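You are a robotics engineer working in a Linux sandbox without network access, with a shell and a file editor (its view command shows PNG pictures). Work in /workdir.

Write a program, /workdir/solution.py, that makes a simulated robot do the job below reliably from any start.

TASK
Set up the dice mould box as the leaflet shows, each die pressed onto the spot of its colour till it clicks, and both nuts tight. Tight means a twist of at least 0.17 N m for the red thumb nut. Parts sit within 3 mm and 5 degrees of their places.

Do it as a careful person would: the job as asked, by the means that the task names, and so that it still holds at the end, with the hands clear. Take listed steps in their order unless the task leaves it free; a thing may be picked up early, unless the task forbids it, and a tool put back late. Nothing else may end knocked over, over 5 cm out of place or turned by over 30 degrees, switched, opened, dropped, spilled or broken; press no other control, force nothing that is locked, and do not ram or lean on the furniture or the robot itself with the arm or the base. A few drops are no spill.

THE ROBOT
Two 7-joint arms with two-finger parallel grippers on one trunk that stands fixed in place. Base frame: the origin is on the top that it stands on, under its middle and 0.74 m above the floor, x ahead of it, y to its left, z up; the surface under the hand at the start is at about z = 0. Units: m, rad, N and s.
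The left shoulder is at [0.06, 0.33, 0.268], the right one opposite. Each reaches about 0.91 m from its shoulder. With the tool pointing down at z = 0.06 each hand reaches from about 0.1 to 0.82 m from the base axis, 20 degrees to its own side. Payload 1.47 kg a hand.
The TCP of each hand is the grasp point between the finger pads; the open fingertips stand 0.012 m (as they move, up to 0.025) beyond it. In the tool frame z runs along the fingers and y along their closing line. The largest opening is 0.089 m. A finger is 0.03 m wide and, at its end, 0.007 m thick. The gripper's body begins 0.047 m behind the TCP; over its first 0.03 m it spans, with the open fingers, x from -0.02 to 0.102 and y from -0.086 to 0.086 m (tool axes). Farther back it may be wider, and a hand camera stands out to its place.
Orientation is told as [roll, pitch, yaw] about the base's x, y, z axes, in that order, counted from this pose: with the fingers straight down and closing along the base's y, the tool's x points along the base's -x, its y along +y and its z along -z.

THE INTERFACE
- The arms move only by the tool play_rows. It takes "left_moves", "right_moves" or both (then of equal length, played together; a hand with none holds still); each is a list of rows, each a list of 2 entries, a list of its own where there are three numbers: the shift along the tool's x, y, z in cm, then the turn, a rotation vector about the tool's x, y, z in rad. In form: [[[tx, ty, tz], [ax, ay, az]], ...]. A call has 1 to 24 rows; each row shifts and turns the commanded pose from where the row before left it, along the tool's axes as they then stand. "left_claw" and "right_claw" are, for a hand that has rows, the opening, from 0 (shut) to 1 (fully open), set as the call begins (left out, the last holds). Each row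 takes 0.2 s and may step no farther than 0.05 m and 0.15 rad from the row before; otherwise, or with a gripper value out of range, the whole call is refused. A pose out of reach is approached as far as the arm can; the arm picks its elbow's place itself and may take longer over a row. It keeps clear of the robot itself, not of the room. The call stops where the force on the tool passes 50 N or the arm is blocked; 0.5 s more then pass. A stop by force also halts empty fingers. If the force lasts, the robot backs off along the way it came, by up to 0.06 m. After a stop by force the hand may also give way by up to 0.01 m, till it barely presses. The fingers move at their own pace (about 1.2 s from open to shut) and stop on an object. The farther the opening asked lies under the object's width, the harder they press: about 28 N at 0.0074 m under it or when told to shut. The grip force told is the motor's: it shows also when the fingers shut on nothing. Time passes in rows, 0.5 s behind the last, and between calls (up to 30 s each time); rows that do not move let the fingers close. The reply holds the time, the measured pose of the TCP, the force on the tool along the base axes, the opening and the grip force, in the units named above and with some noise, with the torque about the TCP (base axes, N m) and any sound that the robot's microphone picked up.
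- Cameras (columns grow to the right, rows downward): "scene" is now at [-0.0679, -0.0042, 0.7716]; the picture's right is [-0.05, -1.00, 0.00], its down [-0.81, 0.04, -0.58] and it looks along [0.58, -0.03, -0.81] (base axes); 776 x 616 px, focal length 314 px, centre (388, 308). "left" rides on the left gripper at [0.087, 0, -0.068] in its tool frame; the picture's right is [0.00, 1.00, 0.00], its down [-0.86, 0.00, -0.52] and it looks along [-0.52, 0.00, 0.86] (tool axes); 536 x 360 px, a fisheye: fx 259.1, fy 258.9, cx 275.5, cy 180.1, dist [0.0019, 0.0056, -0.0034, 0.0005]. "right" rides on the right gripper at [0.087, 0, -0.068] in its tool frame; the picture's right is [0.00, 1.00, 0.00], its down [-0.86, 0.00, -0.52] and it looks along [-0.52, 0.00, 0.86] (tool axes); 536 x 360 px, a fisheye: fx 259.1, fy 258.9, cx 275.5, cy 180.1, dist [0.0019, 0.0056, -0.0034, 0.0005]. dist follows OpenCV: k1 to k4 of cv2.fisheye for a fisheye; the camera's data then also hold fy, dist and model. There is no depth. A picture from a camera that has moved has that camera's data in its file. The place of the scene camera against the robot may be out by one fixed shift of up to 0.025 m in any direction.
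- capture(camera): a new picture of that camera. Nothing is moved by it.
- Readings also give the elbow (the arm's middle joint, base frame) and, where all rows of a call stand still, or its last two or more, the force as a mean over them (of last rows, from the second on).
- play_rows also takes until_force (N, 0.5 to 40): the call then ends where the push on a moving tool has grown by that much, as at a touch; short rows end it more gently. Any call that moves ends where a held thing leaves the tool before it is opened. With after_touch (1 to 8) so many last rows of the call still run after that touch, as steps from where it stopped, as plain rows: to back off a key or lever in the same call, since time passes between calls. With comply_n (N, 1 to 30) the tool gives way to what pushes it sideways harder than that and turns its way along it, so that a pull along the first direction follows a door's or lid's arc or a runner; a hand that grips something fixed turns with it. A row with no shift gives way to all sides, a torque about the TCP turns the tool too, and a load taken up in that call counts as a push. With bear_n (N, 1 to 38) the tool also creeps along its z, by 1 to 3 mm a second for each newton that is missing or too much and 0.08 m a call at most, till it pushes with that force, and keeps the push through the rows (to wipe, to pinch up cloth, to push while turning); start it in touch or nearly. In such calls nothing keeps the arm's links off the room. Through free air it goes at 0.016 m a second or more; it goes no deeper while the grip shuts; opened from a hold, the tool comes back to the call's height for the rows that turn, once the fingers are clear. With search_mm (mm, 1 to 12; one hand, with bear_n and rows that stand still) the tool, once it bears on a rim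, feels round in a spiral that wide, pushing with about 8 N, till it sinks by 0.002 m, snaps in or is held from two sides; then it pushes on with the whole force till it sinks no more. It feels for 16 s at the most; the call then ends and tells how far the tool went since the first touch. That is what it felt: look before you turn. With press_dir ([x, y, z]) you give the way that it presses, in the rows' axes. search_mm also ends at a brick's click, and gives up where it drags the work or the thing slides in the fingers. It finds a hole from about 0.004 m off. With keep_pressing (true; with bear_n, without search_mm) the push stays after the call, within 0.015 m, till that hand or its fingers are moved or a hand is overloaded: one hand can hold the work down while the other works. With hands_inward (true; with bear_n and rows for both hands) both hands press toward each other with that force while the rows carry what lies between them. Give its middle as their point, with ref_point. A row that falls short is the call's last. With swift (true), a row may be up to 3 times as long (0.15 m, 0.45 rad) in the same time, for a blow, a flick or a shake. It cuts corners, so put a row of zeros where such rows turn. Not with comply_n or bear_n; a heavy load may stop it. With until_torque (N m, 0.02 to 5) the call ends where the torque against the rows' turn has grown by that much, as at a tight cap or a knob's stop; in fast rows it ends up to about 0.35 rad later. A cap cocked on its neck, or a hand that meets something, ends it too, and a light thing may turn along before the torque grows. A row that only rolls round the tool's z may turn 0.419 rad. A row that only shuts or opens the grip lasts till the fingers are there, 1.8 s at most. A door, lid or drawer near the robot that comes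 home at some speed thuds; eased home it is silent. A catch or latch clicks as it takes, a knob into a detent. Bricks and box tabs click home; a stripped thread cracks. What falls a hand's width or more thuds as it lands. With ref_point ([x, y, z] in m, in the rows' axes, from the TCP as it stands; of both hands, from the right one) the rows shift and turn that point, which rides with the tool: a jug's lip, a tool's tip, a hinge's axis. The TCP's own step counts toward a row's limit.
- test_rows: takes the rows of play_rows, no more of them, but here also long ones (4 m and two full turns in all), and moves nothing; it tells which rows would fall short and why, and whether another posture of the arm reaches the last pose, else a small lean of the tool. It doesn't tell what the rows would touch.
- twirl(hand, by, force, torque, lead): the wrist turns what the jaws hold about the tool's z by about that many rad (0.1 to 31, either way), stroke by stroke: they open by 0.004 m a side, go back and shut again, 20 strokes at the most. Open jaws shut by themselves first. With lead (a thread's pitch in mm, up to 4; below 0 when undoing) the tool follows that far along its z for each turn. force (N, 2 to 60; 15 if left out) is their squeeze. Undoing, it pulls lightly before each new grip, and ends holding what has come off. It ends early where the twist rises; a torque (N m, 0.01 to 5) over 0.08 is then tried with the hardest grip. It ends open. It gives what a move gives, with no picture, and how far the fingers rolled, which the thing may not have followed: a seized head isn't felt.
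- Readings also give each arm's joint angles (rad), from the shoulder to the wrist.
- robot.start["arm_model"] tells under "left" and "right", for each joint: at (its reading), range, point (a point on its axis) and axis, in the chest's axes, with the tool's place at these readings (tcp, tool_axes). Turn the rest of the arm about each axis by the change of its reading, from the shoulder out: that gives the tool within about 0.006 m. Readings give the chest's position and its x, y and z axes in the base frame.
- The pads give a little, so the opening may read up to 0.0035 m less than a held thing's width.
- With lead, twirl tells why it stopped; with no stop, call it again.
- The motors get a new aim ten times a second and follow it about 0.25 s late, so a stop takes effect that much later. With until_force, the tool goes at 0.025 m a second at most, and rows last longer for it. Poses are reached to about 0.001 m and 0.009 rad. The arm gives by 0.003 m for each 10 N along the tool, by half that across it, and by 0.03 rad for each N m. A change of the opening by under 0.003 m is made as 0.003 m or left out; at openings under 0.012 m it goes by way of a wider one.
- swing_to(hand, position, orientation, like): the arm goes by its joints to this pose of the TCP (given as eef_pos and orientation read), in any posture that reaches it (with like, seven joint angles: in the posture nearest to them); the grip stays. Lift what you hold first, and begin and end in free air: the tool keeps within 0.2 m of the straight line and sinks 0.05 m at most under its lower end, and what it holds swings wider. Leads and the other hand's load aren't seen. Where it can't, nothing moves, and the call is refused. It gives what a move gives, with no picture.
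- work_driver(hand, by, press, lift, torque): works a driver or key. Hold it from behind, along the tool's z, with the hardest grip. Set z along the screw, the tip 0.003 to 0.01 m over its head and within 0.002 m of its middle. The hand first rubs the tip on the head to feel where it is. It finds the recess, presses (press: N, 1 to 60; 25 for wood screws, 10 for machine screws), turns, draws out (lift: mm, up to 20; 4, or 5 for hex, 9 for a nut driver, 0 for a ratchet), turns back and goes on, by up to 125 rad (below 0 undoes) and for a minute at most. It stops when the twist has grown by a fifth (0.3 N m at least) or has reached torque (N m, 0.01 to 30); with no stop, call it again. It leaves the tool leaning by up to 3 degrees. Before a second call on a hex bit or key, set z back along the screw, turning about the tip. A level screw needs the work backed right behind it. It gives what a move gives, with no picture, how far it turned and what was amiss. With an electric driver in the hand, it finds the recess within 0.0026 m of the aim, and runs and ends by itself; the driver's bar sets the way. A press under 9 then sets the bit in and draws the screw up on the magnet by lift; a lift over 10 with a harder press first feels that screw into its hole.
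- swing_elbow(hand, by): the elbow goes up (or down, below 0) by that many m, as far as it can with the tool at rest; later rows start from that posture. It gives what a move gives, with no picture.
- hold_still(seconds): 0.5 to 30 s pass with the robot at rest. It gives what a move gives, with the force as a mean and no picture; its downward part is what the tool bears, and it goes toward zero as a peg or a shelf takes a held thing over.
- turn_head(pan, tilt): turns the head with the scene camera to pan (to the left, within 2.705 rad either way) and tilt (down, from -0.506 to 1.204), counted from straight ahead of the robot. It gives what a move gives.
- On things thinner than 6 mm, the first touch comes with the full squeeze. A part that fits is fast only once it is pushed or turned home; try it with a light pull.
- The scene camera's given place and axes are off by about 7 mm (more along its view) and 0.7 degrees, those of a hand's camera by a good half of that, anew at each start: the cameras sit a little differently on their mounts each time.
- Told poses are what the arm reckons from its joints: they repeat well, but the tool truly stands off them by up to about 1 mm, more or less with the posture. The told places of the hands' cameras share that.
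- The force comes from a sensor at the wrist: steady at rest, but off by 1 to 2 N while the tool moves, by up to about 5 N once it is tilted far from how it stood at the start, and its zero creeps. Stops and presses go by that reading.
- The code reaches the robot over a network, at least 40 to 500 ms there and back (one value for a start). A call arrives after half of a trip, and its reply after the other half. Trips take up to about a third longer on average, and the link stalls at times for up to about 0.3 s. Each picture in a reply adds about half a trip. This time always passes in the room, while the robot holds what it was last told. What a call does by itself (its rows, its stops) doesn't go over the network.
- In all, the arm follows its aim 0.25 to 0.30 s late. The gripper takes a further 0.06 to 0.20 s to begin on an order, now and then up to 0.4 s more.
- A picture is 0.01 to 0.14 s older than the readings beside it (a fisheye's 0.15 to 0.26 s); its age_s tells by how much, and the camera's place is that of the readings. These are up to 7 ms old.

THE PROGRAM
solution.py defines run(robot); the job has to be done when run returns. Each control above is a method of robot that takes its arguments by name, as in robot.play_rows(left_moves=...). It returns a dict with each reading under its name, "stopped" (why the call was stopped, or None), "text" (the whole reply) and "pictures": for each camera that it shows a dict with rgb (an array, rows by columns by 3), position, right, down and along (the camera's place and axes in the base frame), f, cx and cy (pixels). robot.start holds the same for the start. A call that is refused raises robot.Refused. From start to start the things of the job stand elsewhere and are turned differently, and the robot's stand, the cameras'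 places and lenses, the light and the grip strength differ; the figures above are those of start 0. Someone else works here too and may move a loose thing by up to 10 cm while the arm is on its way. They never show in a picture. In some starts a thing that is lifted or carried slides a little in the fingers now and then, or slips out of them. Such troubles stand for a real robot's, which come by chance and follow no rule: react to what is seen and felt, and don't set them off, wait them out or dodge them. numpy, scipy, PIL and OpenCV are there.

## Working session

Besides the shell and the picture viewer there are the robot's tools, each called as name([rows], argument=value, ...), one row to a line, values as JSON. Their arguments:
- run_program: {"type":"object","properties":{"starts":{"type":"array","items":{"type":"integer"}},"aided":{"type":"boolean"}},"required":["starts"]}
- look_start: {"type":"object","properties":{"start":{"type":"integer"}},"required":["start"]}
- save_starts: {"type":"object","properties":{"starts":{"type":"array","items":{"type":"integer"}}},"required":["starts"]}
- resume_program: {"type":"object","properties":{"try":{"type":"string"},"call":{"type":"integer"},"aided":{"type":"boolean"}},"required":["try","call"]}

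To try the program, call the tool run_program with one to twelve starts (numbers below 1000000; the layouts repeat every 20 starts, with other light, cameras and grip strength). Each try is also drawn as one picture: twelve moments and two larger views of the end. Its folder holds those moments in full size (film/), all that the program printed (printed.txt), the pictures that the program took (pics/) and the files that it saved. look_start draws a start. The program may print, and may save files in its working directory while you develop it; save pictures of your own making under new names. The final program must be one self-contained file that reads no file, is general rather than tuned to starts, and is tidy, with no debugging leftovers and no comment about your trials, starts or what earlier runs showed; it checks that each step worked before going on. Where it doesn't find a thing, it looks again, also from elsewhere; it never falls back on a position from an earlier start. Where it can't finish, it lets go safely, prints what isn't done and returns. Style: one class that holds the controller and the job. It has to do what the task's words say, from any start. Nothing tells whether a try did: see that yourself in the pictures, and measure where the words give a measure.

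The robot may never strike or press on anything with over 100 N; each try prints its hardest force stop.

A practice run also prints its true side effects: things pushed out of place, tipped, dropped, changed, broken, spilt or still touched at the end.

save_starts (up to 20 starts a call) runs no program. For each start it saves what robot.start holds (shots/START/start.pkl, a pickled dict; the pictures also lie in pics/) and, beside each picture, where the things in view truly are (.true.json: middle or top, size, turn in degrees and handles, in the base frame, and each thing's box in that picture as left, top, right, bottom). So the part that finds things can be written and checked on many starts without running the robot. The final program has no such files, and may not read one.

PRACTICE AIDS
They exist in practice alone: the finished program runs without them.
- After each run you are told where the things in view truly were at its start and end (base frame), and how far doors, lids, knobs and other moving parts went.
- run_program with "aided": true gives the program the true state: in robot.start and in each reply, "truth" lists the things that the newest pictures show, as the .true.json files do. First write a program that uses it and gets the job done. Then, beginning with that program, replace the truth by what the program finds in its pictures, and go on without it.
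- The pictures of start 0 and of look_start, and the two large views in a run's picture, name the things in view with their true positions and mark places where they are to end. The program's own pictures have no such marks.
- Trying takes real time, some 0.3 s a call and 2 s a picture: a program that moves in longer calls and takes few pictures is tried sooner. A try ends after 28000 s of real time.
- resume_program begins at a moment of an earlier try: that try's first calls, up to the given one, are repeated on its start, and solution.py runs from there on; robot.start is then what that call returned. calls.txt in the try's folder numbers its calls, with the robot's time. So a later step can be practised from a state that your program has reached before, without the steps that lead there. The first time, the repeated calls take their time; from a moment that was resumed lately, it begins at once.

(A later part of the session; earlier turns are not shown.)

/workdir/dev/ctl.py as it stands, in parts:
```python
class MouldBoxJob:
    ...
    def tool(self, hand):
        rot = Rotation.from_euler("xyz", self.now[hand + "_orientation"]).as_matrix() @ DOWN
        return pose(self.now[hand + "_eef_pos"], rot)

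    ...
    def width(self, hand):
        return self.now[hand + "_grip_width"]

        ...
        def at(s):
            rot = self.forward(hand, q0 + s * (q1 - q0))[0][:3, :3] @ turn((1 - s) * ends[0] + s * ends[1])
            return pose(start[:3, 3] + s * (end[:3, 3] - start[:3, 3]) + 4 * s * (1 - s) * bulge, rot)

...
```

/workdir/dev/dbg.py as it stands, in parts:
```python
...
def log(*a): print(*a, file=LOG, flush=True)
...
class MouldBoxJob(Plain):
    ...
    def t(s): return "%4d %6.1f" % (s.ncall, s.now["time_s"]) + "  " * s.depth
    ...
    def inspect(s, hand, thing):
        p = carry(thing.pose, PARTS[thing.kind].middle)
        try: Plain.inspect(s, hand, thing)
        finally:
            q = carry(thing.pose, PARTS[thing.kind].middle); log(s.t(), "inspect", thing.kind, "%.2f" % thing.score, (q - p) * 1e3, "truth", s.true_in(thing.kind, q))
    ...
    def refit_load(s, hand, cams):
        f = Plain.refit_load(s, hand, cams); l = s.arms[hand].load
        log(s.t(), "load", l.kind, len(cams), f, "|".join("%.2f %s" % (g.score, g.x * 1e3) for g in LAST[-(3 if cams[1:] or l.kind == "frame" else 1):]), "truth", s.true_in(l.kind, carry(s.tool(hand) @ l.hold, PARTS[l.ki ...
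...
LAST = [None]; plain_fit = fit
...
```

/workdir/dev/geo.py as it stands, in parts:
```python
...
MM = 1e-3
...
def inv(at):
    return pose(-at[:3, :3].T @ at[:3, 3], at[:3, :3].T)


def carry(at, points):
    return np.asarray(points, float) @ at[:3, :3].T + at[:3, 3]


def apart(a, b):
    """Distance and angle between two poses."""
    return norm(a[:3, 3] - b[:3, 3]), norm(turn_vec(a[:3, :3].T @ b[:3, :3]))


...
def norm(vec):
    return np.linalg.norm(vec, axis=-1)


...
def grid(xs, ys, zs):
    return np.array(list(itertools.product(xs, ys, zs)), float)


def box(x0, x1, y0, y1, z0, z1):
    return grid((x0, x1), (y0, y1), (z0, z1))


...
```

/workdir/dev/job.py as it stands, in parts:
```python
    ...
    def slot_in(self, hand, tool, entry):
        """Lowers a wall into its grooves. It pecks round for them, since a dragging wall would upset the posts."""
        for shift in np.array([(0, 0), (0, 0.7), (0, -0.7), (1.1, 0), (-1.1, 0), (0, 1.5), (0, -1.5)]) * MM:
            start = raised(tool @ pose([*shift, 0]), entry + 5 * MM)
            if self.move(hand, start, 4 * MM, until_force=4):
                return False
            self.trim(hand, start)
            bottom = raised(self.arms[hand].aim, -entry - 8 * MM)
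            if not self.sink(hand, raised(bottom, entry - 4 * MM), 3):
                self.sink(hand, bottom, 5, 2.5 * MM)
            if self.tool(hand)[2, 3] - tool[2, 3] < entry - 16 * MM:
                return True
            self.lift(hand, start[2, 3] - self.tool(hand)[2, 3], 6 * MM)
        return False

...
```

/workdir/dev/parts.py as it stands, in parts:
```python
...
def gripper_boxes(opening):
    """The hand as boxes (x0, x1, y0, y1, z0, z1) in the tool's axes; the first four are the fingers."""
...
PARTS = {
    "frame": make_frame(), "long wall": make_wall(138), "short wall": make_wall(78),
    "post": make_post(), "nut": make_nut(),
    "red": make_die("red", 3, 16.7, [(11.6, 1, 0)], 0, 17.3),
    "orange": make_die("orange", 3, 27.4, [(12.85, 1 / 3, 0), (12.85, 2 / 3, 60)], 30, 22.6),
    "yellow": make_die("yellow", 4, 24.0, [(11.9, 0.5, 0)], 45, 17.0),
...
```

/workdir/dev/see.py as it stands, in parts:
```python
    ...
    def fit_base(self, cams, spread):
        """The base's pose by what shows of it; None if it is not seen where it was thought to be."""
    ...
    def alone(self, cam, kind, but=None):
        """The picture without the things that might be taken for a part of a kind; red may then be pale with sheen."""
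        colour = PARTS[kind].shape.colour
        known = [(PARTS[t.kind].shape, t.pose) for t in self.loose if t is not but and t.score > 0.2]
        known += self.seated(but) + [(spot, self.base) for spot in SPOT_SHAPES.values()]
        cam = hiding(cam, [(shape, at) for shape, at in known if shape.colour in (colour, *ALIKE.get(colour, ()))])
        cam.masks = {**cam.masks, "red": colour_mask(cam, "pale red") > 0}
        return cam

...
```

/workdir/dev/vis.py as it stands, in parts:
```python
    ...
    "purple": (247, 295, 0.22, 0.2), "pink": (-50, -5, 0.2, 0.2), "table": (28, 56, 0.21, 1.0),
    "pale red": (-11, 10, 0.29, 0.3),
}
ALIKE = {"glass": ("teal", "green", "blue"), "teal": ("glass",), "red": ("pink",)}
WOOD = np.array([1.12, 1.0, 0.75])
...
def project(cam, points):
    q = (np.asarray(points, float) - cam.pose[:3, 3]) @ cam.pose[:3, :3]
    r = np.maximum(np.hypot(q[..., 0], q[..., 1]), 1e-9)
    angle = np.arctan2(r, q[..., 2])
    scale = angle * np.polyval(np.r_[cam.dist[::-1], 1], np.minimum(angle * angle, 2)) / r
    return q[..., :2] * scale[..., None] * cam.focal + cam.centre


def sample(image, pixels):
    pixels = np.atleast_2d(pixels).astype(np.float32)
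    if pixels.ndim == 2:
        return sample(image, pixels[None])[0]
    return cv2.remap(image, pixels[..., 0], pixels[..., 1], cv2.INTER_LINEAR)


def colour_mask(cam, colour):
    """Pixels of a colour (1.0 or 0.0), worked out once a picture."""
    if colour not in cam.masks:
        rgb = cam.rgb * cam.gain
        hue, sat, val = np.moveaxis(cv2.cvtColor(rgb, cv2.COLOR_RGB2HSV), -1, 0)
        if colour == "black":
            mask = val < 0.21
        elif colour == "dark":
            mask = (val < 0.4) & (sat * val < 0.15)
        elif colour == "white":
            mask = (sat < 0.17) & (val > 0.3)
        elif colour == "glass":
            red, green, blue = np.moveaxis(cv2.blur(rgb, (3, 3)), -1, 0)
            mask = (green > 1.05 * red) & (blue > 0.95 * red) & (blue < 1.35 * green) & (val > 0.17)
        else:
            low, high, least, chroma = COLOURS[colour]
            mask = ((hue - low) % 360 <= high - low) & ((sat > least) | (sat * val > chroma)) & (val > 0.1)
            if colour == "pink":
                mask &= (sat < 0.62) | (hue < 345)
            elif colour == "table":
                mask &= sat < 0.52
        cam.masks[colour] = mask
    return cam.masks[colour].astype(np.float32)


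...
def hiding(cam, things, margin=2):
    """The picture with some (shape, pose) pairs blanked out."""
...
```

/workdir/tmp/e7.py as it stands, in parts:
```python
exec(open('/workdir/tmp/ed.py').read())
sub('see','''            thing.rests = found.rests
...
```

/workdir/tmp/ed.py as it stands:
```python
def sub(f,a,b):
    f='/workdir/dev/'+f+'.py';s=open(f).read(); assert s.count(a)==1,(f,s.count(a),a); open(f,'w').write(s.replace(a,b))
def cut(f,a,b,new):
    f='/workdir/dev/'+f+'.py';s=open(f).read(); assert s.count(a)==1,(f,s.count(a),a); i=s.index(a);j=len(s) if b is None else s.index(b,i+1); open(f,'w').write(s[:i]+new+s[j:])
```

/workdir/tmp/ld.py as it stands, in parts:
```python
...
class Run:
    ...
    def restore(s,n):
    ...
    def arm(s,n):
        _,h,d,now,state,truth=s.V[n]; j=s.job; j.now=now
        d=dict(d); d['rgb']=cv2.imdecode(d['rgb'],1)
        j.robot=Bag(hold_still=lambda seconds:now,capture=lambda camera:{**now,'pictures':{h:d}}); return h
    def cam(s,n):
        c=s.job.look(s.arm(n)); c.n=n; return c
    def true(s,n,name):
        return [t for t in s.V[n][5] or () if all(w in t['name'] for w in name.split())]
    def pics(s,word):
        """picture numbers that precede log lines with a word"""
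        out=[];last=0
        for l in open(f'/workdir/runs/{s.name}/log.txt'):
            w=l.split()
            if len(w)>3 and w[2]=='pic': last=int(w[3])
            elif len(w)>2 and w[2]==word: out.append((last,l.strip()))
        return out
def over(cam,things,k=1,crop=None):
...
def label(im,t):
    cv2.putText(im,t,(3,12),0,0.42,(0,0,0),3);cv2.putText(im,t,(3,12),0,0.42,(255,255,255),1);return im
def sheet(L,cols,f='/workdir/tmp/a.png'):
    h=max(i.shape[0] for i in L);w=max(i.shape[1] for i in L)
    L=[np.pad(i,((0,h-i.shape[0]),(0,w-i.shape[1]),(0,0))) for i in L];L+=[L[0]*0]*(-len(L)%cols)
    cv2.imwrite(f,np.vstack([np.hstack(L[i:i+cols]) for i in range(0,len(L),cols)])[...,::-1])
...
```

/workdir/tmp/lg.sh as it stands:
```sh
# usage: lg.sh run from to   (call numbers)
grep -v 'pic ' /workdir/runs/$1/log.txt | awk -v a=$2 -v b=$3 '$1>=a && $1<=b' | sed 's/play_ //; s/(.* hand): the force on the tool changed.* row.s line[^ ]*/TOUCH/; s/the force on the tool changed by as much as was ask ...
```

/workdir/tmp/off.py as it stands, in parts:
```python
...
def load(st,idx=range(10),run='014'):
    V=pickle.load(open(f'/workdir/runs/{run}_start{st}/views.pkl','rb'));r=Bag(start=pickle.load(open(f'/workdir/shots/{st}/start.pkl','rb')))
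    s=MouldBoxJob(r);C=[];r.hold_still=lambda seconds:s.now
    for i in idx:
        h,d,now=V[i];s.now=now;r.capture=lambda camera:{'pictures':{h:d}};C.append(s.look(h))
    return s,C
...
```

```bash
cd /workdir && cat > tmp/t1.py <<'E'
exec(open('/workdir/tmp/ld.py').read())
r=Run('030_start85'); L=[]
for n in (86,111):
    j=r.restore(n); load=j.arms['left'].load; tool=j.tool('left'); at=tool@load.hold
    for m in (n,n+1):
        c=r.cam(m); sh=PARTS[load.kind].shape
        L.append(label(over(c,[(sh,at)],2,(at[:3,3],120)),str(m)))
        mk=colour_mask(c,'glass'); p=project(c,at[:3,3]);x,y=int(np.clip(p[0],120,416)),int(np.clip(p[1],120,240))
        L.append(cv2.resize((np.dstack([mk]*3)*255).astype('uint8')[y-120:y+120,x-120:x+120],None,fx=2,fy=2))
        print(c.gain*255)
sheet(L,4)
E
OMP_NUM_THREADS=1 timeout 200 python tmp/t1.py
```

```text
[1. 1. 1.]
[1.  1.  0.9]
[1. 1. 1.]
[1.  1.  0.9]
```

View /workdir/tmp/a.png

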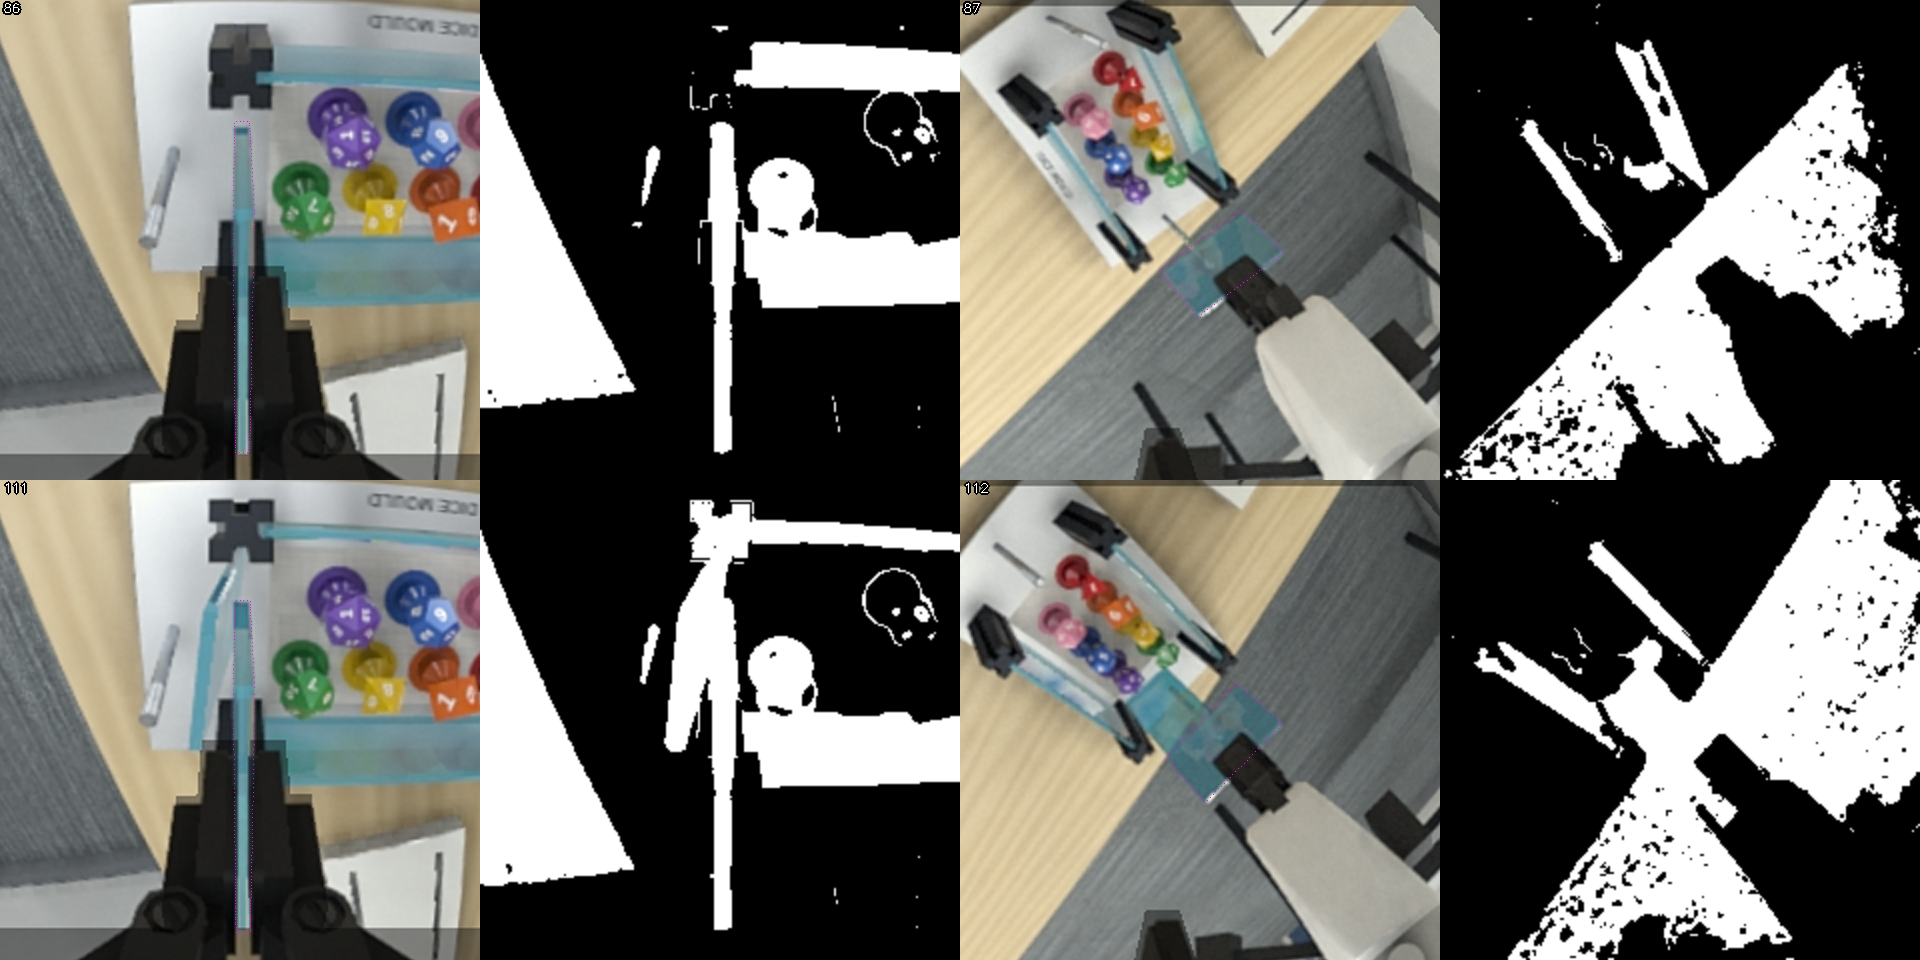

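```bash
cd /workdir && cat > tmp/t2.py <<'E'
exec(open('/workdir/tmp/ld.py').read())
import os
np.set_printoptions(precision=3)
for d in sorted(glob.glob('/workdir/runs/02[5-9]_*')+glob.glob('/workdir/runs/030_*')):
    name=os.path.basename(d)
    if not os.path.exists(d+'/log.txt'): continue
    try: r=Run(name)
    except Exception as e: continue
    G=[];F=[];G2=[];F2=[]
    for n,l in [p for p in r.pics('load') if 'wall 2' in p[1]][:4]:
        j=r.restore(n+1); hand=r.V[n-1][1]; j=r.restore(n); load=j.arms[hand].load
        if load is None: continue
        at=j.tool(hand)@load.hold
        for m,g,f in ((n,G,F),(n-1,G2,F2)):
            c=r.cam(m); rgb=cv2.blur(c.rgb*c.gain,(3,3))
            L=PARTS[load.kind].shape.points[:,0].max()*1e3
            P=carry(at,grid(np.r_[np.linspace(-L+5,-22,8),np.linspace(22,L-5,8)],(0,),np.linspace(5,40,8))*MM)
            g.append(sample(rgb,project(c,P)))
            P=grid(np.linspace(1.9,3,20),np.linspace(-1,1,20),(-0.74,)) if m==n else grid(np.linspace(1.7,2.4,20),np.linspace(-1,1,20),(-0.74,))
            px=project(c,P); ok=sample(c.clear,px)>.99; v=sample(rgb,px)[ok]; f.append(v[(v[:,1]>v[:,0])&(v[:,1]>.17)&(v[:,1]<1.3*v[:,0])])
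    if not G: continue
    def st(v,q): 
        v=np.vstack(v); 
        return np.percentile(v[:,1]-v[:,0],q) if len(v)>10 else ''
    print(name,'glass',st(G,[2,10,50]),'floor',st(F,[50,95]),'v%.2f'%np.median(np.vstack(F)[:,1]),'| own glass',st(G2,[20,50]),'floor',st(F2,[50,95]))
E
OMP_NUM_THREADS=1 timeout 500 python tmp/t2.py 2>&1 | tail -50
```

```text
026_start21 glass [0.106 0.141 0.181] floor [0.016 0.024] v0.30 | own glass [0.124 0.146] floor 
026_start22 glass [-0.01  -0.001  0.148] floor [0.01  0.019] v0.26 | own glass [0.147 0.18 ] floor [0.011 0.019]
026_start23 glass [0.107 0.128 0.16 ] floor [0.012 0.02 ] v0.25 | own glass [0.08 0.13] floor [0.016 0.021]
026_start25 glass [0.098 0.124 0.16 ] floor [0.009 0.013] v0.26 | own glass [0.147 0.183] floor [0.011 0.016]
026_start27 glass [0.094 0.116 0.154] floor [0.016 0.021] v0.27 | own glass [0.121 0.174] floor [0.015 0.021]
026_start38 glass [0.105 0.128 0.17 ] floor [0.005 0.008] v0.67 | own glass [0.131 0.155] floor [0.011 0.014]
027_start30 glass [0.115 0.124 0.169] floor [0.016 0.022] v0.28 | own glass [0.127 0.181] floor [0.014 0.019]
027_start32 glass [0.109 0.124 0.161] floor [0.013 0.02 ] v0.28 | own glass [0.126 0.162] floor [0.009 0.015]
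027_start33 glass [0.09  0.111 0.151] floor [0.015 0.022] v0.27 | own glass [0.113 0.128] floor [0.015 0.02 ]
027_start35 glass [0.097 0.106 0.161] floor [0.013 0.021] v0.29 | own glass [0.105 0.159] floor [0.014 0.018]
027_start37 glass [0.112 0.127 0.172] floor [0.011 0.018] v0.26 | own glass [0.122 0.143] floor [0.013 0.018]
027_start39 glass [0.051 0.087 0.146] floor [0.017 0.024] v0.30 | own glass [0.133 0.165] floor [0.015 0.022]
028_start24 glass [0.107 0.121 0.155] floor [0.017 0.023] v0.28 | own glass [0.116 0.169] floor [0.013 0.017]
028_start29 glass [0.085 0.097 0.139] floor [0.013 0.019] v0.26 | own glass [0.127 0.164] floor [0.014 0.018]
028_start31 glass [0.113 0.127 0.173] floor [0.015 0.022] v0.28 | own glass [0.162 0.182] floor 
028_start42 glass [0.097 0.131 0.17 ] floor [0.007 0.012] v0.28 | own glass [0.106 0.147] floor [0.006 0.011]
028_start59 glass [0.047 0.095 0.156] floor [0.019 0.027] v0.33 | own glass [0.148 0.188] floor [0.018 0.021]
029_start40 glass [0.121 0.135 0.158] floor [0.014 0.018] v0.29 | own glass [0.127 0.169] floor 
029_start46 glass [0.103 0.116 0.168] floor [0.014 0.021] v0.29 | own glass [0.062 0.119] floor [0.011 0.017]
029_start48 glass [0.087 0.139 0.181] floor [0.015 0.023] v0.29 | own glass [0.152 0.19 ] floor [0.016 0.023]
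029_start54 glass [0.118 0.148 0.177] floor [0.017 0.024] v0.28 | own glass [0.148 0.19 ] floor 
029_start56 glass [0.105 0.125 0.178] floor [0.011 0.018] v0.30 | own glass [0.138 0.177] floor [0.012 0.016]
029_start78 glass [0.085 0.124 0.164] floor [0.007 0.009] v0.66 | own glass [0.146 0.19 ] floor [0.015 0.016]
030_start81 glass [0.129 0.148 0.178] floor [0.01  0.016] v0.29 | own glass [0.113 0.129] floor 
030_start83 glass [0.088 0.113 0.159] floor [0.012 0.02 ] v0.27 | own glass [0.104 0.128] floor [0.012 0.016]
030_start85 glass [0.021 0.065 0.138] floor [0.017 0.025] v0.29 | own glass [0.166 0.205] floor [0.018 0.024]
030_start87 glass [0.089 0.105 0.144] floor [0.013 0.018] v0.25 | own glass [0.116 0.16 ] floor [0.012 0.016]
030_start91 glass [0.097 0.11  0.151] floor [0.015 0.023] v0.25 | own glass [0.129 0.168] floor [0.016 0.023]
030_start99 glass [0.049 0.085 0.131] floor [0.018 0.026] v0.28 | own glass [0.144 0.18 ] floor [0.017 0.024]
```

```bash
cd /workdir && for d in runs/02[5-9]_* runs/030_*; do [ -f $d/log.txt ] && echo "$d $(grep -A4 'slot_in -> True' $d/log.txt | grep 'feel_top' | awk '{printf "%.1f ", $NF*1000}') | pecks $(awk '/slot_in [lr]/{n=0;on=1} on&&/force=3/{n++} /slot_in ->/{printf "%d ",n;on=0}' $d/log.txt)"; done
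```

```text
runs/026_start21 0.0 0.0 0.6 0.0  | pecks 1 1 1 1 
runs/026_start22 0.0 1.2 0.0 1.2  | pecks 1 1 1 1 
runs/026_start23 1.4 0.6 0.0 3.1  | pecks 1 1 2 7 7 1 
runs/026_start25 0.0 0.0 0.3 0.6  | pecks 1 1 1 1 
runs/026_start27 0.0 2.0 0.6 0.0  | pecks 1 1 1 1 
runs/026_start38 0.0 0.2 0.4 0.0  | pecks 1 1 1 1 
runs/027_start30 0.8 1.0 0.4 6.4  | pecks 1 1 1 1 
runs/027_start32 0.4 0.0 0.3 0.0  | pecks 1 1 1 1 
runs/027_start33 0.2 1.1 0.0 0.0  | pecks 1 1 1 1 
runs/027_start35 0.0 0.9 0.0 1.3  | pecks 1 1 1 1 
runs/027_start37 0.5 0.9 0.0 0.1  | pecks 1 1 1 1 
runs/027_start39 0.7 0.0 0.4 0.0  | pecks 1 1 1 1 
runs/028_start20  | pecks 
runs/028_start24 1.3 0.8 0.2 0.3  | pecks 1 1 1 1 
runs/028_start26  | pecks 
runs/028_start28  | pecks 
runs/028_start29 0.0 0.0 0.6 0.4  | pecks 1 1 1 1 
runs/028_start31 0.6 0.3  | pecks 1 1 
runs/028_start34  | pecks 
runs/028_start36  | pecks 
runs/028_start42 0.6 1.0 0.0 1.5  | pecks 1 1 1 1 
runs/028_start43  | pecks 
runs/028_start58  | pecks 
runs/028_start59 0.2 0.0 1.7 0.0  | pecks 1 1 1 1 
runs/029_start40 0.0 1.0 0.0 1.0  | pecks 1 1 1 1 
runs/029_start46 0.0 1.1 0.1 1.1  | pecks 1 1 1 1 
runs/029_start48 0.0 0.4 0.0 0.3  | pecks 1 1 1 1 
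runs/029_start54 0.0 0.5 0.8 1.1  | pecks 1 1 1 1 
runs/029_start56 0.0 0.0 0.0 0.7  | pecks 1 1 1 1 
runs/029_start78 0.0 0.5 0.6 0.3  | pecks 1 1 1 1 
runs/030_start81 0.6 0.0 0.5 0.0  | pecks 1 1 1 1 
runs/030_start83 0.0 1.2 0.0 1.0  | pecks 1 1 1 1 
runs/030_start85 0.0 0.0 33.9  | pecks 1 1 7 3 
runs/030_start87 0.0 1.0 0.0 0.0  | pecks 1 1 1 1 
runs/030_start91 0.5 0.0 0.0 0.2  | pecks 1 1 1 1 
runs/030_start99 0.8 0.0 2.1 0.2  | pecks 1 1 1 1 
```

```bash
cd /workdir && python - <<'E'
exec(open('/workdir/tmp/ed.py').read())
sub('vis','(green > 1.05 * red) & (blue','(green > red + 0.04) & (blue')
sub('job','< entry - 16 * MM:','< entry / 2:')
E
cat > tmp/t3.py <<'E'
exec(open('/workdir/tmp/ld.py').read())
import os
pf=fit; LAST=[]
def fit(*a,**k):
    f=pf(*a,**k); f.cams=a[0]; f.shapes=a[1]; LAST.append(f); del LAST[:-3]; return f
for d in sorted(glob.glob('/workdir/runs/02[6-9]_*')+glob.glob('/workdir/runs/03*'))[int(sys.argv[1])::2]:
    name=os.path.basename(d)
    if not os.path.exists(d+'/log.txt'): continue
    try: r=Run(name)
    except Exception as e: continue
    sides={n for n,_ in r.pics('side')}; out=[]
    for n,l in r.pics('load'):
        if not re.search(r' 2 (True|False)',l) or n not in r.V: continue
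        hand=r.V[n-1][1]; j=r.restore(n); load=j.arms[hand].load
        if load is None: continue
        a=r.cam(n-1); cam=r.cam(n); tool=j.tool(hand)
        if n in sides:
            corners = np.vstack([box(*piece) for piece in gripper_boxes(j.width(hand))[:-1]])
            cam = hiding(cam, [(Bag(cloud=corners, patches=np.arange(len(corners)).reshape(-1, 8)), tool)])
            seen = j.fit_base([cam], (1.5, 1.5, 1.5, 0.003, 0.003, 0.003))
            cam= cam if seen is None else Bag(**{**vars(cam), "pose": j.base @ inv(seen) @ cam.pose})
        try: ok=j.refit_load(hand,[a,cam])
        except RuntimeError: continue
        T=[np.array(t['centre']) for t in r.true(n,load.kind)+r.true(n-1,load.kind) if 'centre' in t]
        def err(at):
            p=carry(at,PARTS[load.kind].middle); return min([norm(t-p) for t in T],default=np.nan)*1e3
        k=[i for i,f in enumerate(LAST) if np.allclose(f.pose,tool@load.hold)]
        e=err(tool@load.hold)
        if not ok or k!=[0] or 3.5<e<30:
            print(name,n,load.kind,'side' if n in sides else 'pass',ok,k,'err %.1f'%e,' | '.join('%.2f (%s) e%.1f p%.2f'%(f.score,' '.join('%.2f'%pf([c],f.shapes,f.pose,(0,)*6,reaches=(2,)).score for c in f.cams),err(f.pose),f.x[4]) for f in LAST),flush=True)
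        if 'wall' in load.kind: out.append('%.2f/%.1f'%(LAST[0].score,e))
    print(name,'walls',*out,flush=True)
E
export OMP_NUM_THREADS=1; (timeout 550 python tmp/t3.py 0 > tmp/o0.txt 2>&1 &  timeout 550 python tmp/t3.py 1 > tmp/o1.txt 2>&1; wait); cat tmp/o0.txt tmp/o1.txt | sort | cut -c1-190
```

```text
026_start21 39 red side True [1] err 2.1 0.28 (0.17 0.79) e5.4 p0.01 | 0.77 (0.72 0.90) e2.1 p-0.01 | 0.26 (0.11 0.91) e6.3 p0.05
026_start21 walls 0.74/1.3 0.81/0.7 0.86/1.2 0.86/1.3
026_start22 walls 0.77/1.6 0.85/1.5 0.86/0.3 0.50/0.7 0.85/1.4
026_start23 76 short wall side True [0] err 3.7 0.67 (0.75 0.28) e3.7 p0.00 | 0.69 (0.78 0.44) e1.2 p0.00 | 0.68 (0.77 0.42) e0.7 p-0.00
026_start23 walls 0.78/1.2 0.90/0.5 0.81/0.4 0.75/2.1 0.67/3.7 0.67/2.9
026_start25 walls 0.79/0.5 0.83/0.6 0.76/0.3 0.85/0.9
026_start27 walls 0.79/1.1 0.82/1.1 0.84/0.7 0.80/0.8
026_start38 walls 0.82/1.1 0.84/1.2 0.86/1.5 0.74/2.5
027_start30 walls 0.82/1.3 0.84/0.7 0.85/1.4 0.73/3.0
027_start32 walls 0.80/1.1 0.83/1.7 0.90/1.0 0.62/0.5
027_start33 walls 0.74/1.2 0.85/0.7 0.81/0.2 0.75/0.9
027_start35 45 blue pass True [1] err 2.1 0.47 (0.79 0.17) e0.5 p0.02 | 0.55 (0.66 0.44) e2.1 p0.06 | 0.41 (0.78 0.04) e2.9 p-0.05
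027_start35 walls 0.76/2.1 0.85/1.4 0.81/1.7 0.75/2.0
027_start37 walls 0.80/0.8 0.79/1.4 0.78/1.4 0.81/0.9
027_start39 88 nut side True [1] err nan 0.56 (0.60 0.00) enan p-0.00 | 0.67 (0.65 0.00) enan p-0.07 | 0.62 (0.63 0.00) enan p-0.20
027_start39 walls 0.74/1.4 0.74/1.1 0.81/0.9 0.84/0.7
028_start20 walls
028_start24 48 blue side True [1] err 3.1 0.44 (0.47 0.07) e3.4 p-0.01 | 0.57 (0.53 0.44) e3.1 p-0.08 | 0.30 (0.34 0.05) e8.0 p-0.13
028_start24 62 post side True [2] err 1.8 0.45 (0.44 0.46) e8.6 p-0.00 | 0.68 (0.67 0.67) e1.3 p-0.04 | 0.68 (0.69 0.65) e1.8 p-0.03
028_start24 walls 0.80/0.7 0.75/1.4 0.78/1.1 0.88/1.5
028_start26 walls
028_start28 walls
028_start29 walls 0.80/0.3 0.88/0.7 0.85/1.3 0.80/0.9
028_start31 walls 0.82/0.7 0.85/0.4
028_start34 walls
028_start36 walls
028_start42 walls 0.84/0.4 0.88/0.4 0.87/1.0 0.83/1.8
028_start43 walls
028_start58 walls
028_start59 walls 0.73/0.6 0.79/2.2 0.73/1.2 0.63/2.4
029_start40 walls 0.82/1.3 0.83/0.7 0.87/1.1 0.82/1.6
029_start46 walls 0.78/2.2 0.85/1.7 0.85/1.0 0.74/1.9
029_start48 walls 0.80/0.9 0.80/0.8 0.75/0.9 0.86/0.7
029_start54 walls 0.83/0.5 0.80/0.2 0.81/0.8 0.86/1.6
029_start56 walls 0.78/0.2 0.83/1.5 0.80/0.8 0.86/1.1
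029_start78 walls 0.82/1.4 0.85/0.5 0.85/0.8 0.78/0.2
030_start81 walls 0.80/1.1 0.86/0.4 0.80/1.3 0.78/1.5
030_start83 walls 0.77/1.0 0.87/1.1 0.81/0.2 0.71/1.1
030_start85 89 short wall side True [1] err 1.1 0.37 (0.57 0.13) e7.6 p0.00 | 0.82 (0.73 0.73) e1.1 p-0.20 | 0.81 (0.73 0.73) e1.0 p-0.19
030_start85 walls 0.81/0.6 0.90/1.1 0.77/1.1 0.37/1.1 0.53/0.2 0.63/1.1 0.33/0.3 0.53/1.6 0.34/0.9 0.80/0.5 0.37/1.0 0.58/0.7 0.39/0.8 0.78/0.3 0.31/1.6
030_start87 79 pink pass True [1] err 7.5 0.31 (0.12 0.38) e1.7 p0.01 | 0.43 (0.23 0.52) e7.5 p-0.04 | 0.07 (0.00 0.10) e5.2 p-0.07
030_start87 82 pink side True [1] err 1.6 0.45 (0.49 0.01) e6.4 p0.01 | 0.64 (0.61 0.69) e1.6 p0.01 | 0.63 (0.59 0.67) e3.5 p-0.17
030_start87 walls 0.80/1.6 0.86/1.2 0.85/0.6 0.80/0.5
030_start91 walls 0.80/1.6 0.80/1.9 0.73/0.8 0.85/1.2
030_start99 walls 0.76/1.0 0.78/2.0 0.80/2.9 0.78/1.5
```

```bash
cd /workdir && cat > tmp/t1.py <<'E'
exec(open('/workdir/tmp/ld.py').read())
r=Run('030_start87'); L=[]
n=78
hand=r.V[n][1]
j=r.restore(n); load=j.arms[hand].load; tool=j.tool(hand); at=tool@load.hold
for m in (n,n+1):
    c=r.cam(m); sh=PARTS[load.kind].shape
    L.append(label(over(c,[(sh,at)],3,(at[:3,3],70)),str(m)))
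    mk=colour_mask(c,sh.colour); p=project(c,at[:3,3]);x,y=int(np.clip(p[0],70,466)),int(np.clip(p[1],70,290))
    L.append(cv2.resize((np.dstack([mk]*3)*255).astype('uint8')[y-70:y+70,x-70:x+70],None,fx=3,fy=3))
sheet(L,4)
E
OMP_NUM_THREADS=1 timeout 200 python tmp/t1.py; n=$(grep "pic 78 " runs/030_start87/log.txt | awk '{print $1}'); sh tmp/lg.sh 030_start87 $((n-12)) $((n+50)) 200
```

```text
 584 970.4 . l 4 _claw=0.38 [621.2 -24.5 75. ] F [ 0.6 -0.9 0.2] w33.2 
 586 971.8 inspect pink 0.82 [ 0.6 0.2 -0.3] truth [ 0.4 -0.6 -0.3]
 587 971.8 choose pink left False 7.6 [622.1 -24.4 26.5] open 34
 588 974.6 . l 1 _claw=0.38 [622.1 -24.9 66.9] F [ 0.3 -1.6 0.7] w33.2 
 589 978.1 . l 13 force=5 [621.7 -24.6 25.4] F [ 0.8 -0.4 0.6] w33.2 
 590 979.8 . l 1 _claw=0 [621.9 -24.7 25.9] F [ 0.8 -0.6 0.8] w18.0 
 590 979.8 meeting ('2.9', array([ 390. , -124.7, 72.5]), array([-0. , -0.7, -0.7])) cpu 2.8
 590 979.8 hand_over left 
 592 989.1 . l 24 [455.2 -96.4 139.7] F [ 1.1 -1.2 -0.6] w18.0 q0.6,0.3,0.1,2.0,1.0,0.7
 593 992.5 . l 12 [ 390.1 -124.4 72.7] F [ 1.2 -0.3 -0.6] w18.0 
 595 993.8 load pink 1 False 0.18 [ 0. -0.2 0. 6.4 18. -14.2] truth [-0.8 -0.4 0.1]
 596 996.6 . swing r 0 [ 376.5 -376.3 359.8] F [-0.3 0.8 -0.4] w29.6 q-0.1,-0.5,-0.0,2.2,-0.0,1.5
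 598 1001.0 . r 15 _claw=0.38 [ 390.2 -208. 136.6] F [-1.5 0.3 -0.9] w33.6 q-0.1,-0.2,0.0,2.6,1.0,1.0
 599 1002.1 . r 1 [ 389.9 -190.8 117.8] F [-1.1 0.3 -1. ] w33.6 
 601 1003.5 load pink 2 True 0.31 [-1.8 -0.6 0.7 13.2 13.2 -1.7]|0.43 [ -6.8 0.1 4.8 2.5 -43.8 -3.9]|0.07 [ -1. -0.4 -2.2 8.2 -67.8 26.1] truth [-0.9 7.2 -1.7]
 602 1005.5 . r 1 [ 390.6 -190.2 114.4] F [-1.6 0. -0.7] w33.6 
 603 1006.6 . r 1 [ 389.5 -190.5 114.5] F [-1.3 0.3 -0.8] w33.6 
 604 1007.7 . r 1 [ 389.7 -189.5 114.5] F [-1.1 0.4 -0.8] w33.6 
 605 1010.2 . r 8 force=5 [ 389.8 -172.7 95.6] F [-1.5 0.1 -0.9] w33.6 
 606 1011.8 . r 1 _claw=0 [ 389.8 -172.9 95.6] F [-1.5 0.1 -0.8] w21.6 
 607 1013.3 . l 1 _claw=0.34 [ 389.8 -124.3 72.5] F [ 1.1 -0.6 -0.5] w29.6 
 608 1015.0 . l 4 [389.4 -89.7 108.3] F [ 1.2 -0.5 -0.5] w29.6 
 610 1019.9 . l 18 [306.4 537.1 338.5] F [ 0.2 -0.9 0.8] w29.6 q-0.2,-0.6,-0.4,2.2,-0.2,1.5
 611 1021.7 . swing l 0 [305.1 535.6 339.7] F [ 0.5 -0.7 0.4] w29.6 q-0.7,-0.5,-0.0,2.2,-0.0,1.5
 611 1021.7 put_in right pink
 613 1028.4 . r 24 [488.3 -46.5 139.4] F [-0.6 0.4 0. ] w21.6 q0.3,0.3,0.3,2.0,0.0,0.9
 614 1030.5 . r 6 [499.7 -31.4 102.1] F [-0.4 0.6 0.4] w21.6 
 616 1031.8 base True 0.89 [-1.1 0.6 0. ] 3.4
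 616 1031.8 load pink 1 True 0.44 [-0.6 -0.4 0. -2.7 -8.6 -8.8] truth [ 0.6 -5.3 -7.5]
 616 1031.8 lower_in right 0.005
 617 1035.9 . r 11 force=5 [500.2 -29.9 70.9] F [-0.4 1. 0.6] w21.6 row 11 (right hand): TOUCH
 617 1035.9 lower_in -> False
 618 1037.4 . r 3 [499.4 -30.4 102.2] F [-0.2 0.9 0.2] w21.6 
 620 1038.8 base True 0.85 [-0.1 -0.1 0. ] 0.1
 620 1038.8 load pink 1 True 0.44 [-0.6 -0.1 0. -4.7 4.6 4.1] truth [ 1.2 -4.9 -6.5]
 622 1046.0 . l 24 _claw=0.67 [302.6 179.3 285.7] F [ 0.7 -0.9 0.5] w59.6 q0.4,-0.9,0.3,2.7,-0.0,1.2
 623 1048.9 . l 10 _claw=0.67 [302. 59.7 267.3] F [ 0.4 -0.6 -0.3] w59.6 
 627 1057.1 . l 24 [303.7 416.1 321.8] F [ 0.6 -1.3 0.4] w59.6 q-0.4,-0.8,0.1,2.5,-0.0,1.4
 628 1060.0 . l 10 [304.7 535.4 340.2] F [ 0.3 -0.6 0.4] w59.6 
 628 1060.0 side 1 base 0.56 [-0.9 -0.6 -0.4 -0.2 -1.4 -1.2] cpu 0.6
 628 1060.0 load pink 2 True 0.45 [-1.2 -0.1 1.5 3.7 5.6 -1. ]|0.64 [-4.7 -0.1 6.3 13. 12.1 5.8]|0.63 [ 0.8 -0.2 -1.2 7. -168.5 6.3] truth [ 1.6 -0.4 -0.2]
 628 1060.0 lower_in right 0.005
 629 1063.0 . r 10 force=5 [498.9 -24.6 73.8] F [-0.3 0.7 0. ] w21.6 
 630 1064.2 . r 1 [500. -24.6 73.6] F [-0.4 0.6 0.1] w21.6 
 631 1066.8 . r 9 force=4 [500.1 -24.4 65.9] F [-0.4 0.4 1.1] w21.6 row 9 (right hand): TOUCH
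 631 1066.8 lower_in -> True
 631 1066.8 press right 20
 632 1068.1 . r 2 [499.7 -24.5 65.7] F [0.2 0.5 6.1] w21.6 
 633 1069.5 . r 2 [499.8 -24.4 65.6] F [-0.4 0.9 11.6] w21.6 
 634 1070.8 . r 2 [499.8 -24.3 65.4] F [-0.3 0.6 16.9] w21.6 
 635 1072.1 . r 2 [499.6 -24.7 64.6] F [ 0.2 0.6 19.4] w21.6 snap 
 636 1073.8 . r 4 [499.6 -24.9 64.7] F [-0.5 0.8 0.7] w21.2 
 637 1075.1 . r 1 _claw=0.31 [499.6 -24.9 64.7] F [-0.6 0.7 0.4] w28.0 
 638 1076.8 . r 3 [499.5 -24.9 99.5] F [-0.1 0.9 -0.3] w28.0 
 639 1078.1 . r 2 [499.4 -24.6 129.5] F [-0.1 0.6 0. ] w28.0 
 639 1078.1 fill post
 641 1084.1 . r 21 [ 302.8 -535.8 340.3] F [0. 1. 0.] w28.0 q-0.4,-0.6,-0.2,2.2,-0.1,1.5
 642 1084.1 choose post left True 0.6 [344.6 399.2 63.2] open 36
 643 1086.9 . swing l 0 [370.8 406.4 359.2] F [ 0.1 -1.1 0.2] w59.6 q-0.2,-0.5,-0.0,2.1,-0.0,1.5
 645 1090.4 . l 7 _claw=0.41 [345.2 398.8 113. ] F [ 0.1 -1.1 0.1] w36.4 
```

View /workdir/tmp/a.png

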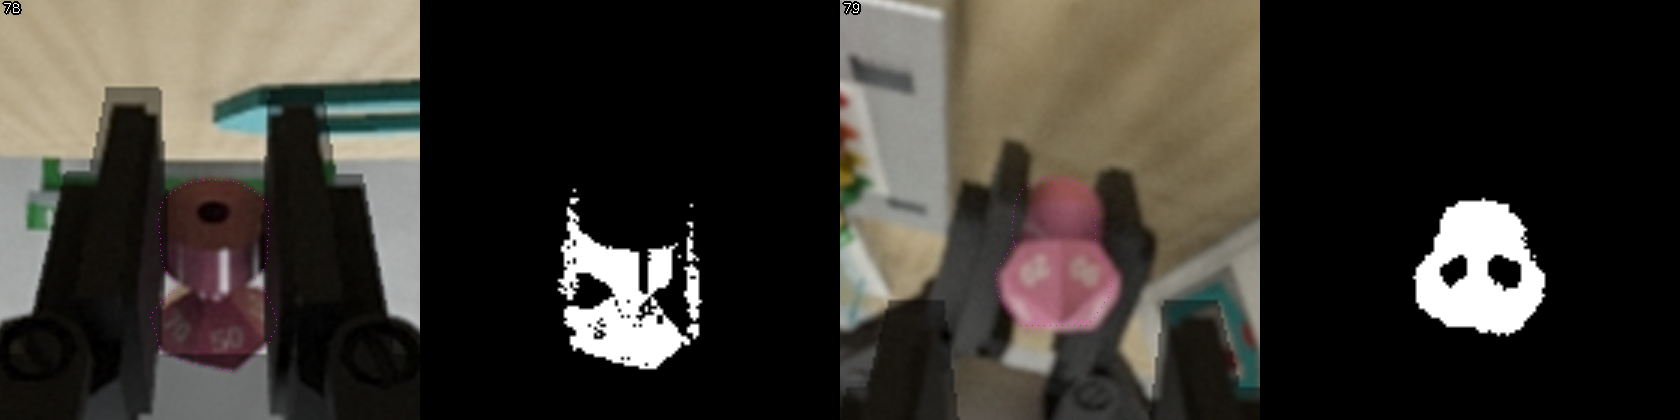

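```bash
cd /workdir && cat > tmp/t4.py <<'E'
exec(open('/workdir/tmp/ld.py').read())
import os
kind=sys.argv[1]; R={'load1':[], 'load2':[], 'insp':[]}
for d in sorted(glob.glob('/workdir/runs/02[6-9]_*')+glob.glob('/workdir/runs/03*')):
    name=os.path.basename(d)
    if not os.path.exists(d+'/log.txt'): continue
    r=Run(name); sides={n for n,_ in r.pics('side')}
    def err(n,at):
        p=carry(at,PARTS[kind].middle); return min([norm(np.array(t['centre'])-p) for t in r.true(n,kind) if 'centre' in t],default=np.nan)*1e3
    for n,l in r.pics('load'):
        if ' load '+kind not in l or n in sides: continue
        two=bool(re.search(r' 2 (True|False)',l)); hand=r.V[n-two][1]; j=r.restore(n); load=j.arms[hand].load
        cams=[r.cam(m) for m in range(n-two,n+1)]
        ok=j.refit_load(hand,cams); R['load%d'%(1+two)].append(err(n,j.tool(hand)@load.hold))
    for n,l in r.pics('inspect'):
        if 'inspect '+kind not in l: continue
        j=r.restore(n); h=r.arm(n); t=min([t for t in j.loose if t.kind==kind],key=lambda t:apart(t.pose,j.tool(h))[0])
        try: j.inspect(h,t)
        except RuntimeError: continue
        R['insp'].append(err(n,t.pose))
for k,v in R.items(): print(k,'mean %.2f'%np.nanmean(v),np.array(v))
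E
export OMP_NUM_THREADS=1; timeout 280 python tmp/t4.py pink > tmp/o0.txt 2>&1 &
sleep 8; python - <<'E'
exec(open('/workdir/tmp/ed.py').read())
sub('vis','''    "pale red": (-11, 10, 0.29, 0.3),''','''    "pale red": (-11, 10, 0.29, 0.3), "warm pink": (-50, 14, 0.2, 0.2),''')
sub('vis','''"red": ("pink",)}''','''"red": ("pink",), "pink": ("red",)}''')
sub('see','''for a part of a kind; red may then be pale with sheen."""''','''for a part of a kind; red and pink can then be told more loosely."""''')
sub('see','''"red": colour_mask(cam, "pale red") > 0}''','''"red": colour_mask(cam, "pale red") > 0, "pink": colour_mask(cam, "warm pink") > 0}''')
E
timeout 280 python tmp/t4.py pink > tmp/o1.txt 2>&1; wait; cat tmp/o0.txt tmp/o1.txt
```

```text
load1 mean 1.18 [1.7 0.8 1.  0.4 1.7 0.8 1.2 1.  0.7 1.3 0.7 1.2 0.6 1.2 0.2 1.1 0.7 0.5 0.7 2.6 0.3 0.8 0.7 0.5 1.1 1.5 1.1 0.8 0.2 0.8 0.9 0.4 1.5 1.3 0.9 0.9 0.6 2.4 1.3 1.3 0.6 0.4 0.4 0.4 0.3 1.7 0.7
 0.8 0.4 1.  1.1 0.3 0.9 9.2 8.3 0.2 1.5 0.7 1.7]
load2 mean 1.05 [1.1 0.5 1.5 1.  0.6 0.8 0.7 0.7 0.8 2.3 0.3 0.1 0.7 1.  0.5 0.4 1.1 0.6 1.9 0.8 0.8 0.3 1.2 0.9 0.5 0.9 7.5 0.3 0.6]
insp mean 0.78 [1.1 0.6 0.5 1.  0.7 0.4 1.6 1.1 0.5 0.9 0.6 1.2 0.9 0.6 0.5 1.  0.6 0.6 0.8 0.5 0.5 1.3 1.2 1.  0.9 0.8 1.3 0.8 0.7 0.4 0.4 0.7 0.4 0.8 0.4 0.8 0.8]
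load1 mean 1.21 [1.5 0.7 1.2 0.3 1.4 0.9 1.  1.  1.1 1.3 0.6 1.2 0.7 1.2 0.9 1.1 0.7 0.5 1.7 2.6 0.3 0.6 0.3 0.6 1.1 1.5 1.  0.8 0.4 0.8 0.8 0.3 1.4 1.1 0.7 0.8 1.2 2.4 1.1 1.4 0.5 0.4 0.5 0.4 0.4 1.9 0.4
 0.9 0.4 0.9 1.  0.4 0.8 9.2 8.3 0.4 1.5 0.9 1.7]
load2 mean 0.84 [1.  0.5 1.3 1.  0.7 0.9 0.8 1.3 0.8 3.1 0.2 0.3 0.7 1.  0.3 0.5 1.2 0.4 1.8 1.  0.5 0.4 1.1 0.1 0.7 0.8 0.9 0.6 0.6]
insp mean 0.98 [1.4 0.7 0.6 1.4 0.8 0.8 0.7 1.5 0.8 0.9 0.8 1.7 1.2 0.8 0.6 1.1 0.9 1.2 1.  0.9 0.9 1.3 0.8 0.8 1.2 1.1 1.3 1.2 0.8 0.9 0.9 0.6 0.7 0.8 1.3 0.9 0.9]
```

```bash
cd /workdir && sed -i 's/"warm pink": (-50, 14, 0.2, 0.2)/"warm pink": (-50, 8, 0.27, 0.2)/' dev/vis.py && OMP_NUM_THREADS=1 timeout 280 python tmp/t4.py pink | cut -c1-200
```

```text
load1 mean 1.21 [1.5 0.7 1.2 0.3 1.4 0.9 1.1 1.  1.  1.3 0.6 1.  0.6 1.3 1.1 1.1 0.7 0.5 1.6 2.4 0.3 0.6 0.4 0.5 1.1 1.5 1.  0.9 0.2 0.8 0.8 0.3 1.4 1.1 0.6 0.9 1.4 2.4 1.2 1.4 0.5 0.3 0.5 0.4 0.9 1.8
 0.9 0.4 0.9 1.1 0.3 0.9 9.2 8.2 0.3 1.5 0.7 1.8]
load2 mean 1.00 [1.  0.5 1.3 1.2 0.7 0.9 0.7 1.3 0.7 3.3 0.3 0.4 0.7 1.1 0.1 0.6 1.  0.4 1.9 0.9 0.4 0.4 1.1 0.3 1.  0.9 4.6 0.5 0.6]
insp mean 0.91 [1.3 0.6 0.6 1.2 0.8 0.7 1.4 1.5 0.8 0.8 0.8 1.4 1.1 0.8 0.6 1.  0.8 1.2 1.  0.7 0.7 1.2 0.7 0.7 1.1 0.7 1.3 0.8 0.8 0.5 0.7 1.  0.6 0.8 1.1 0.9 0.8]
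```

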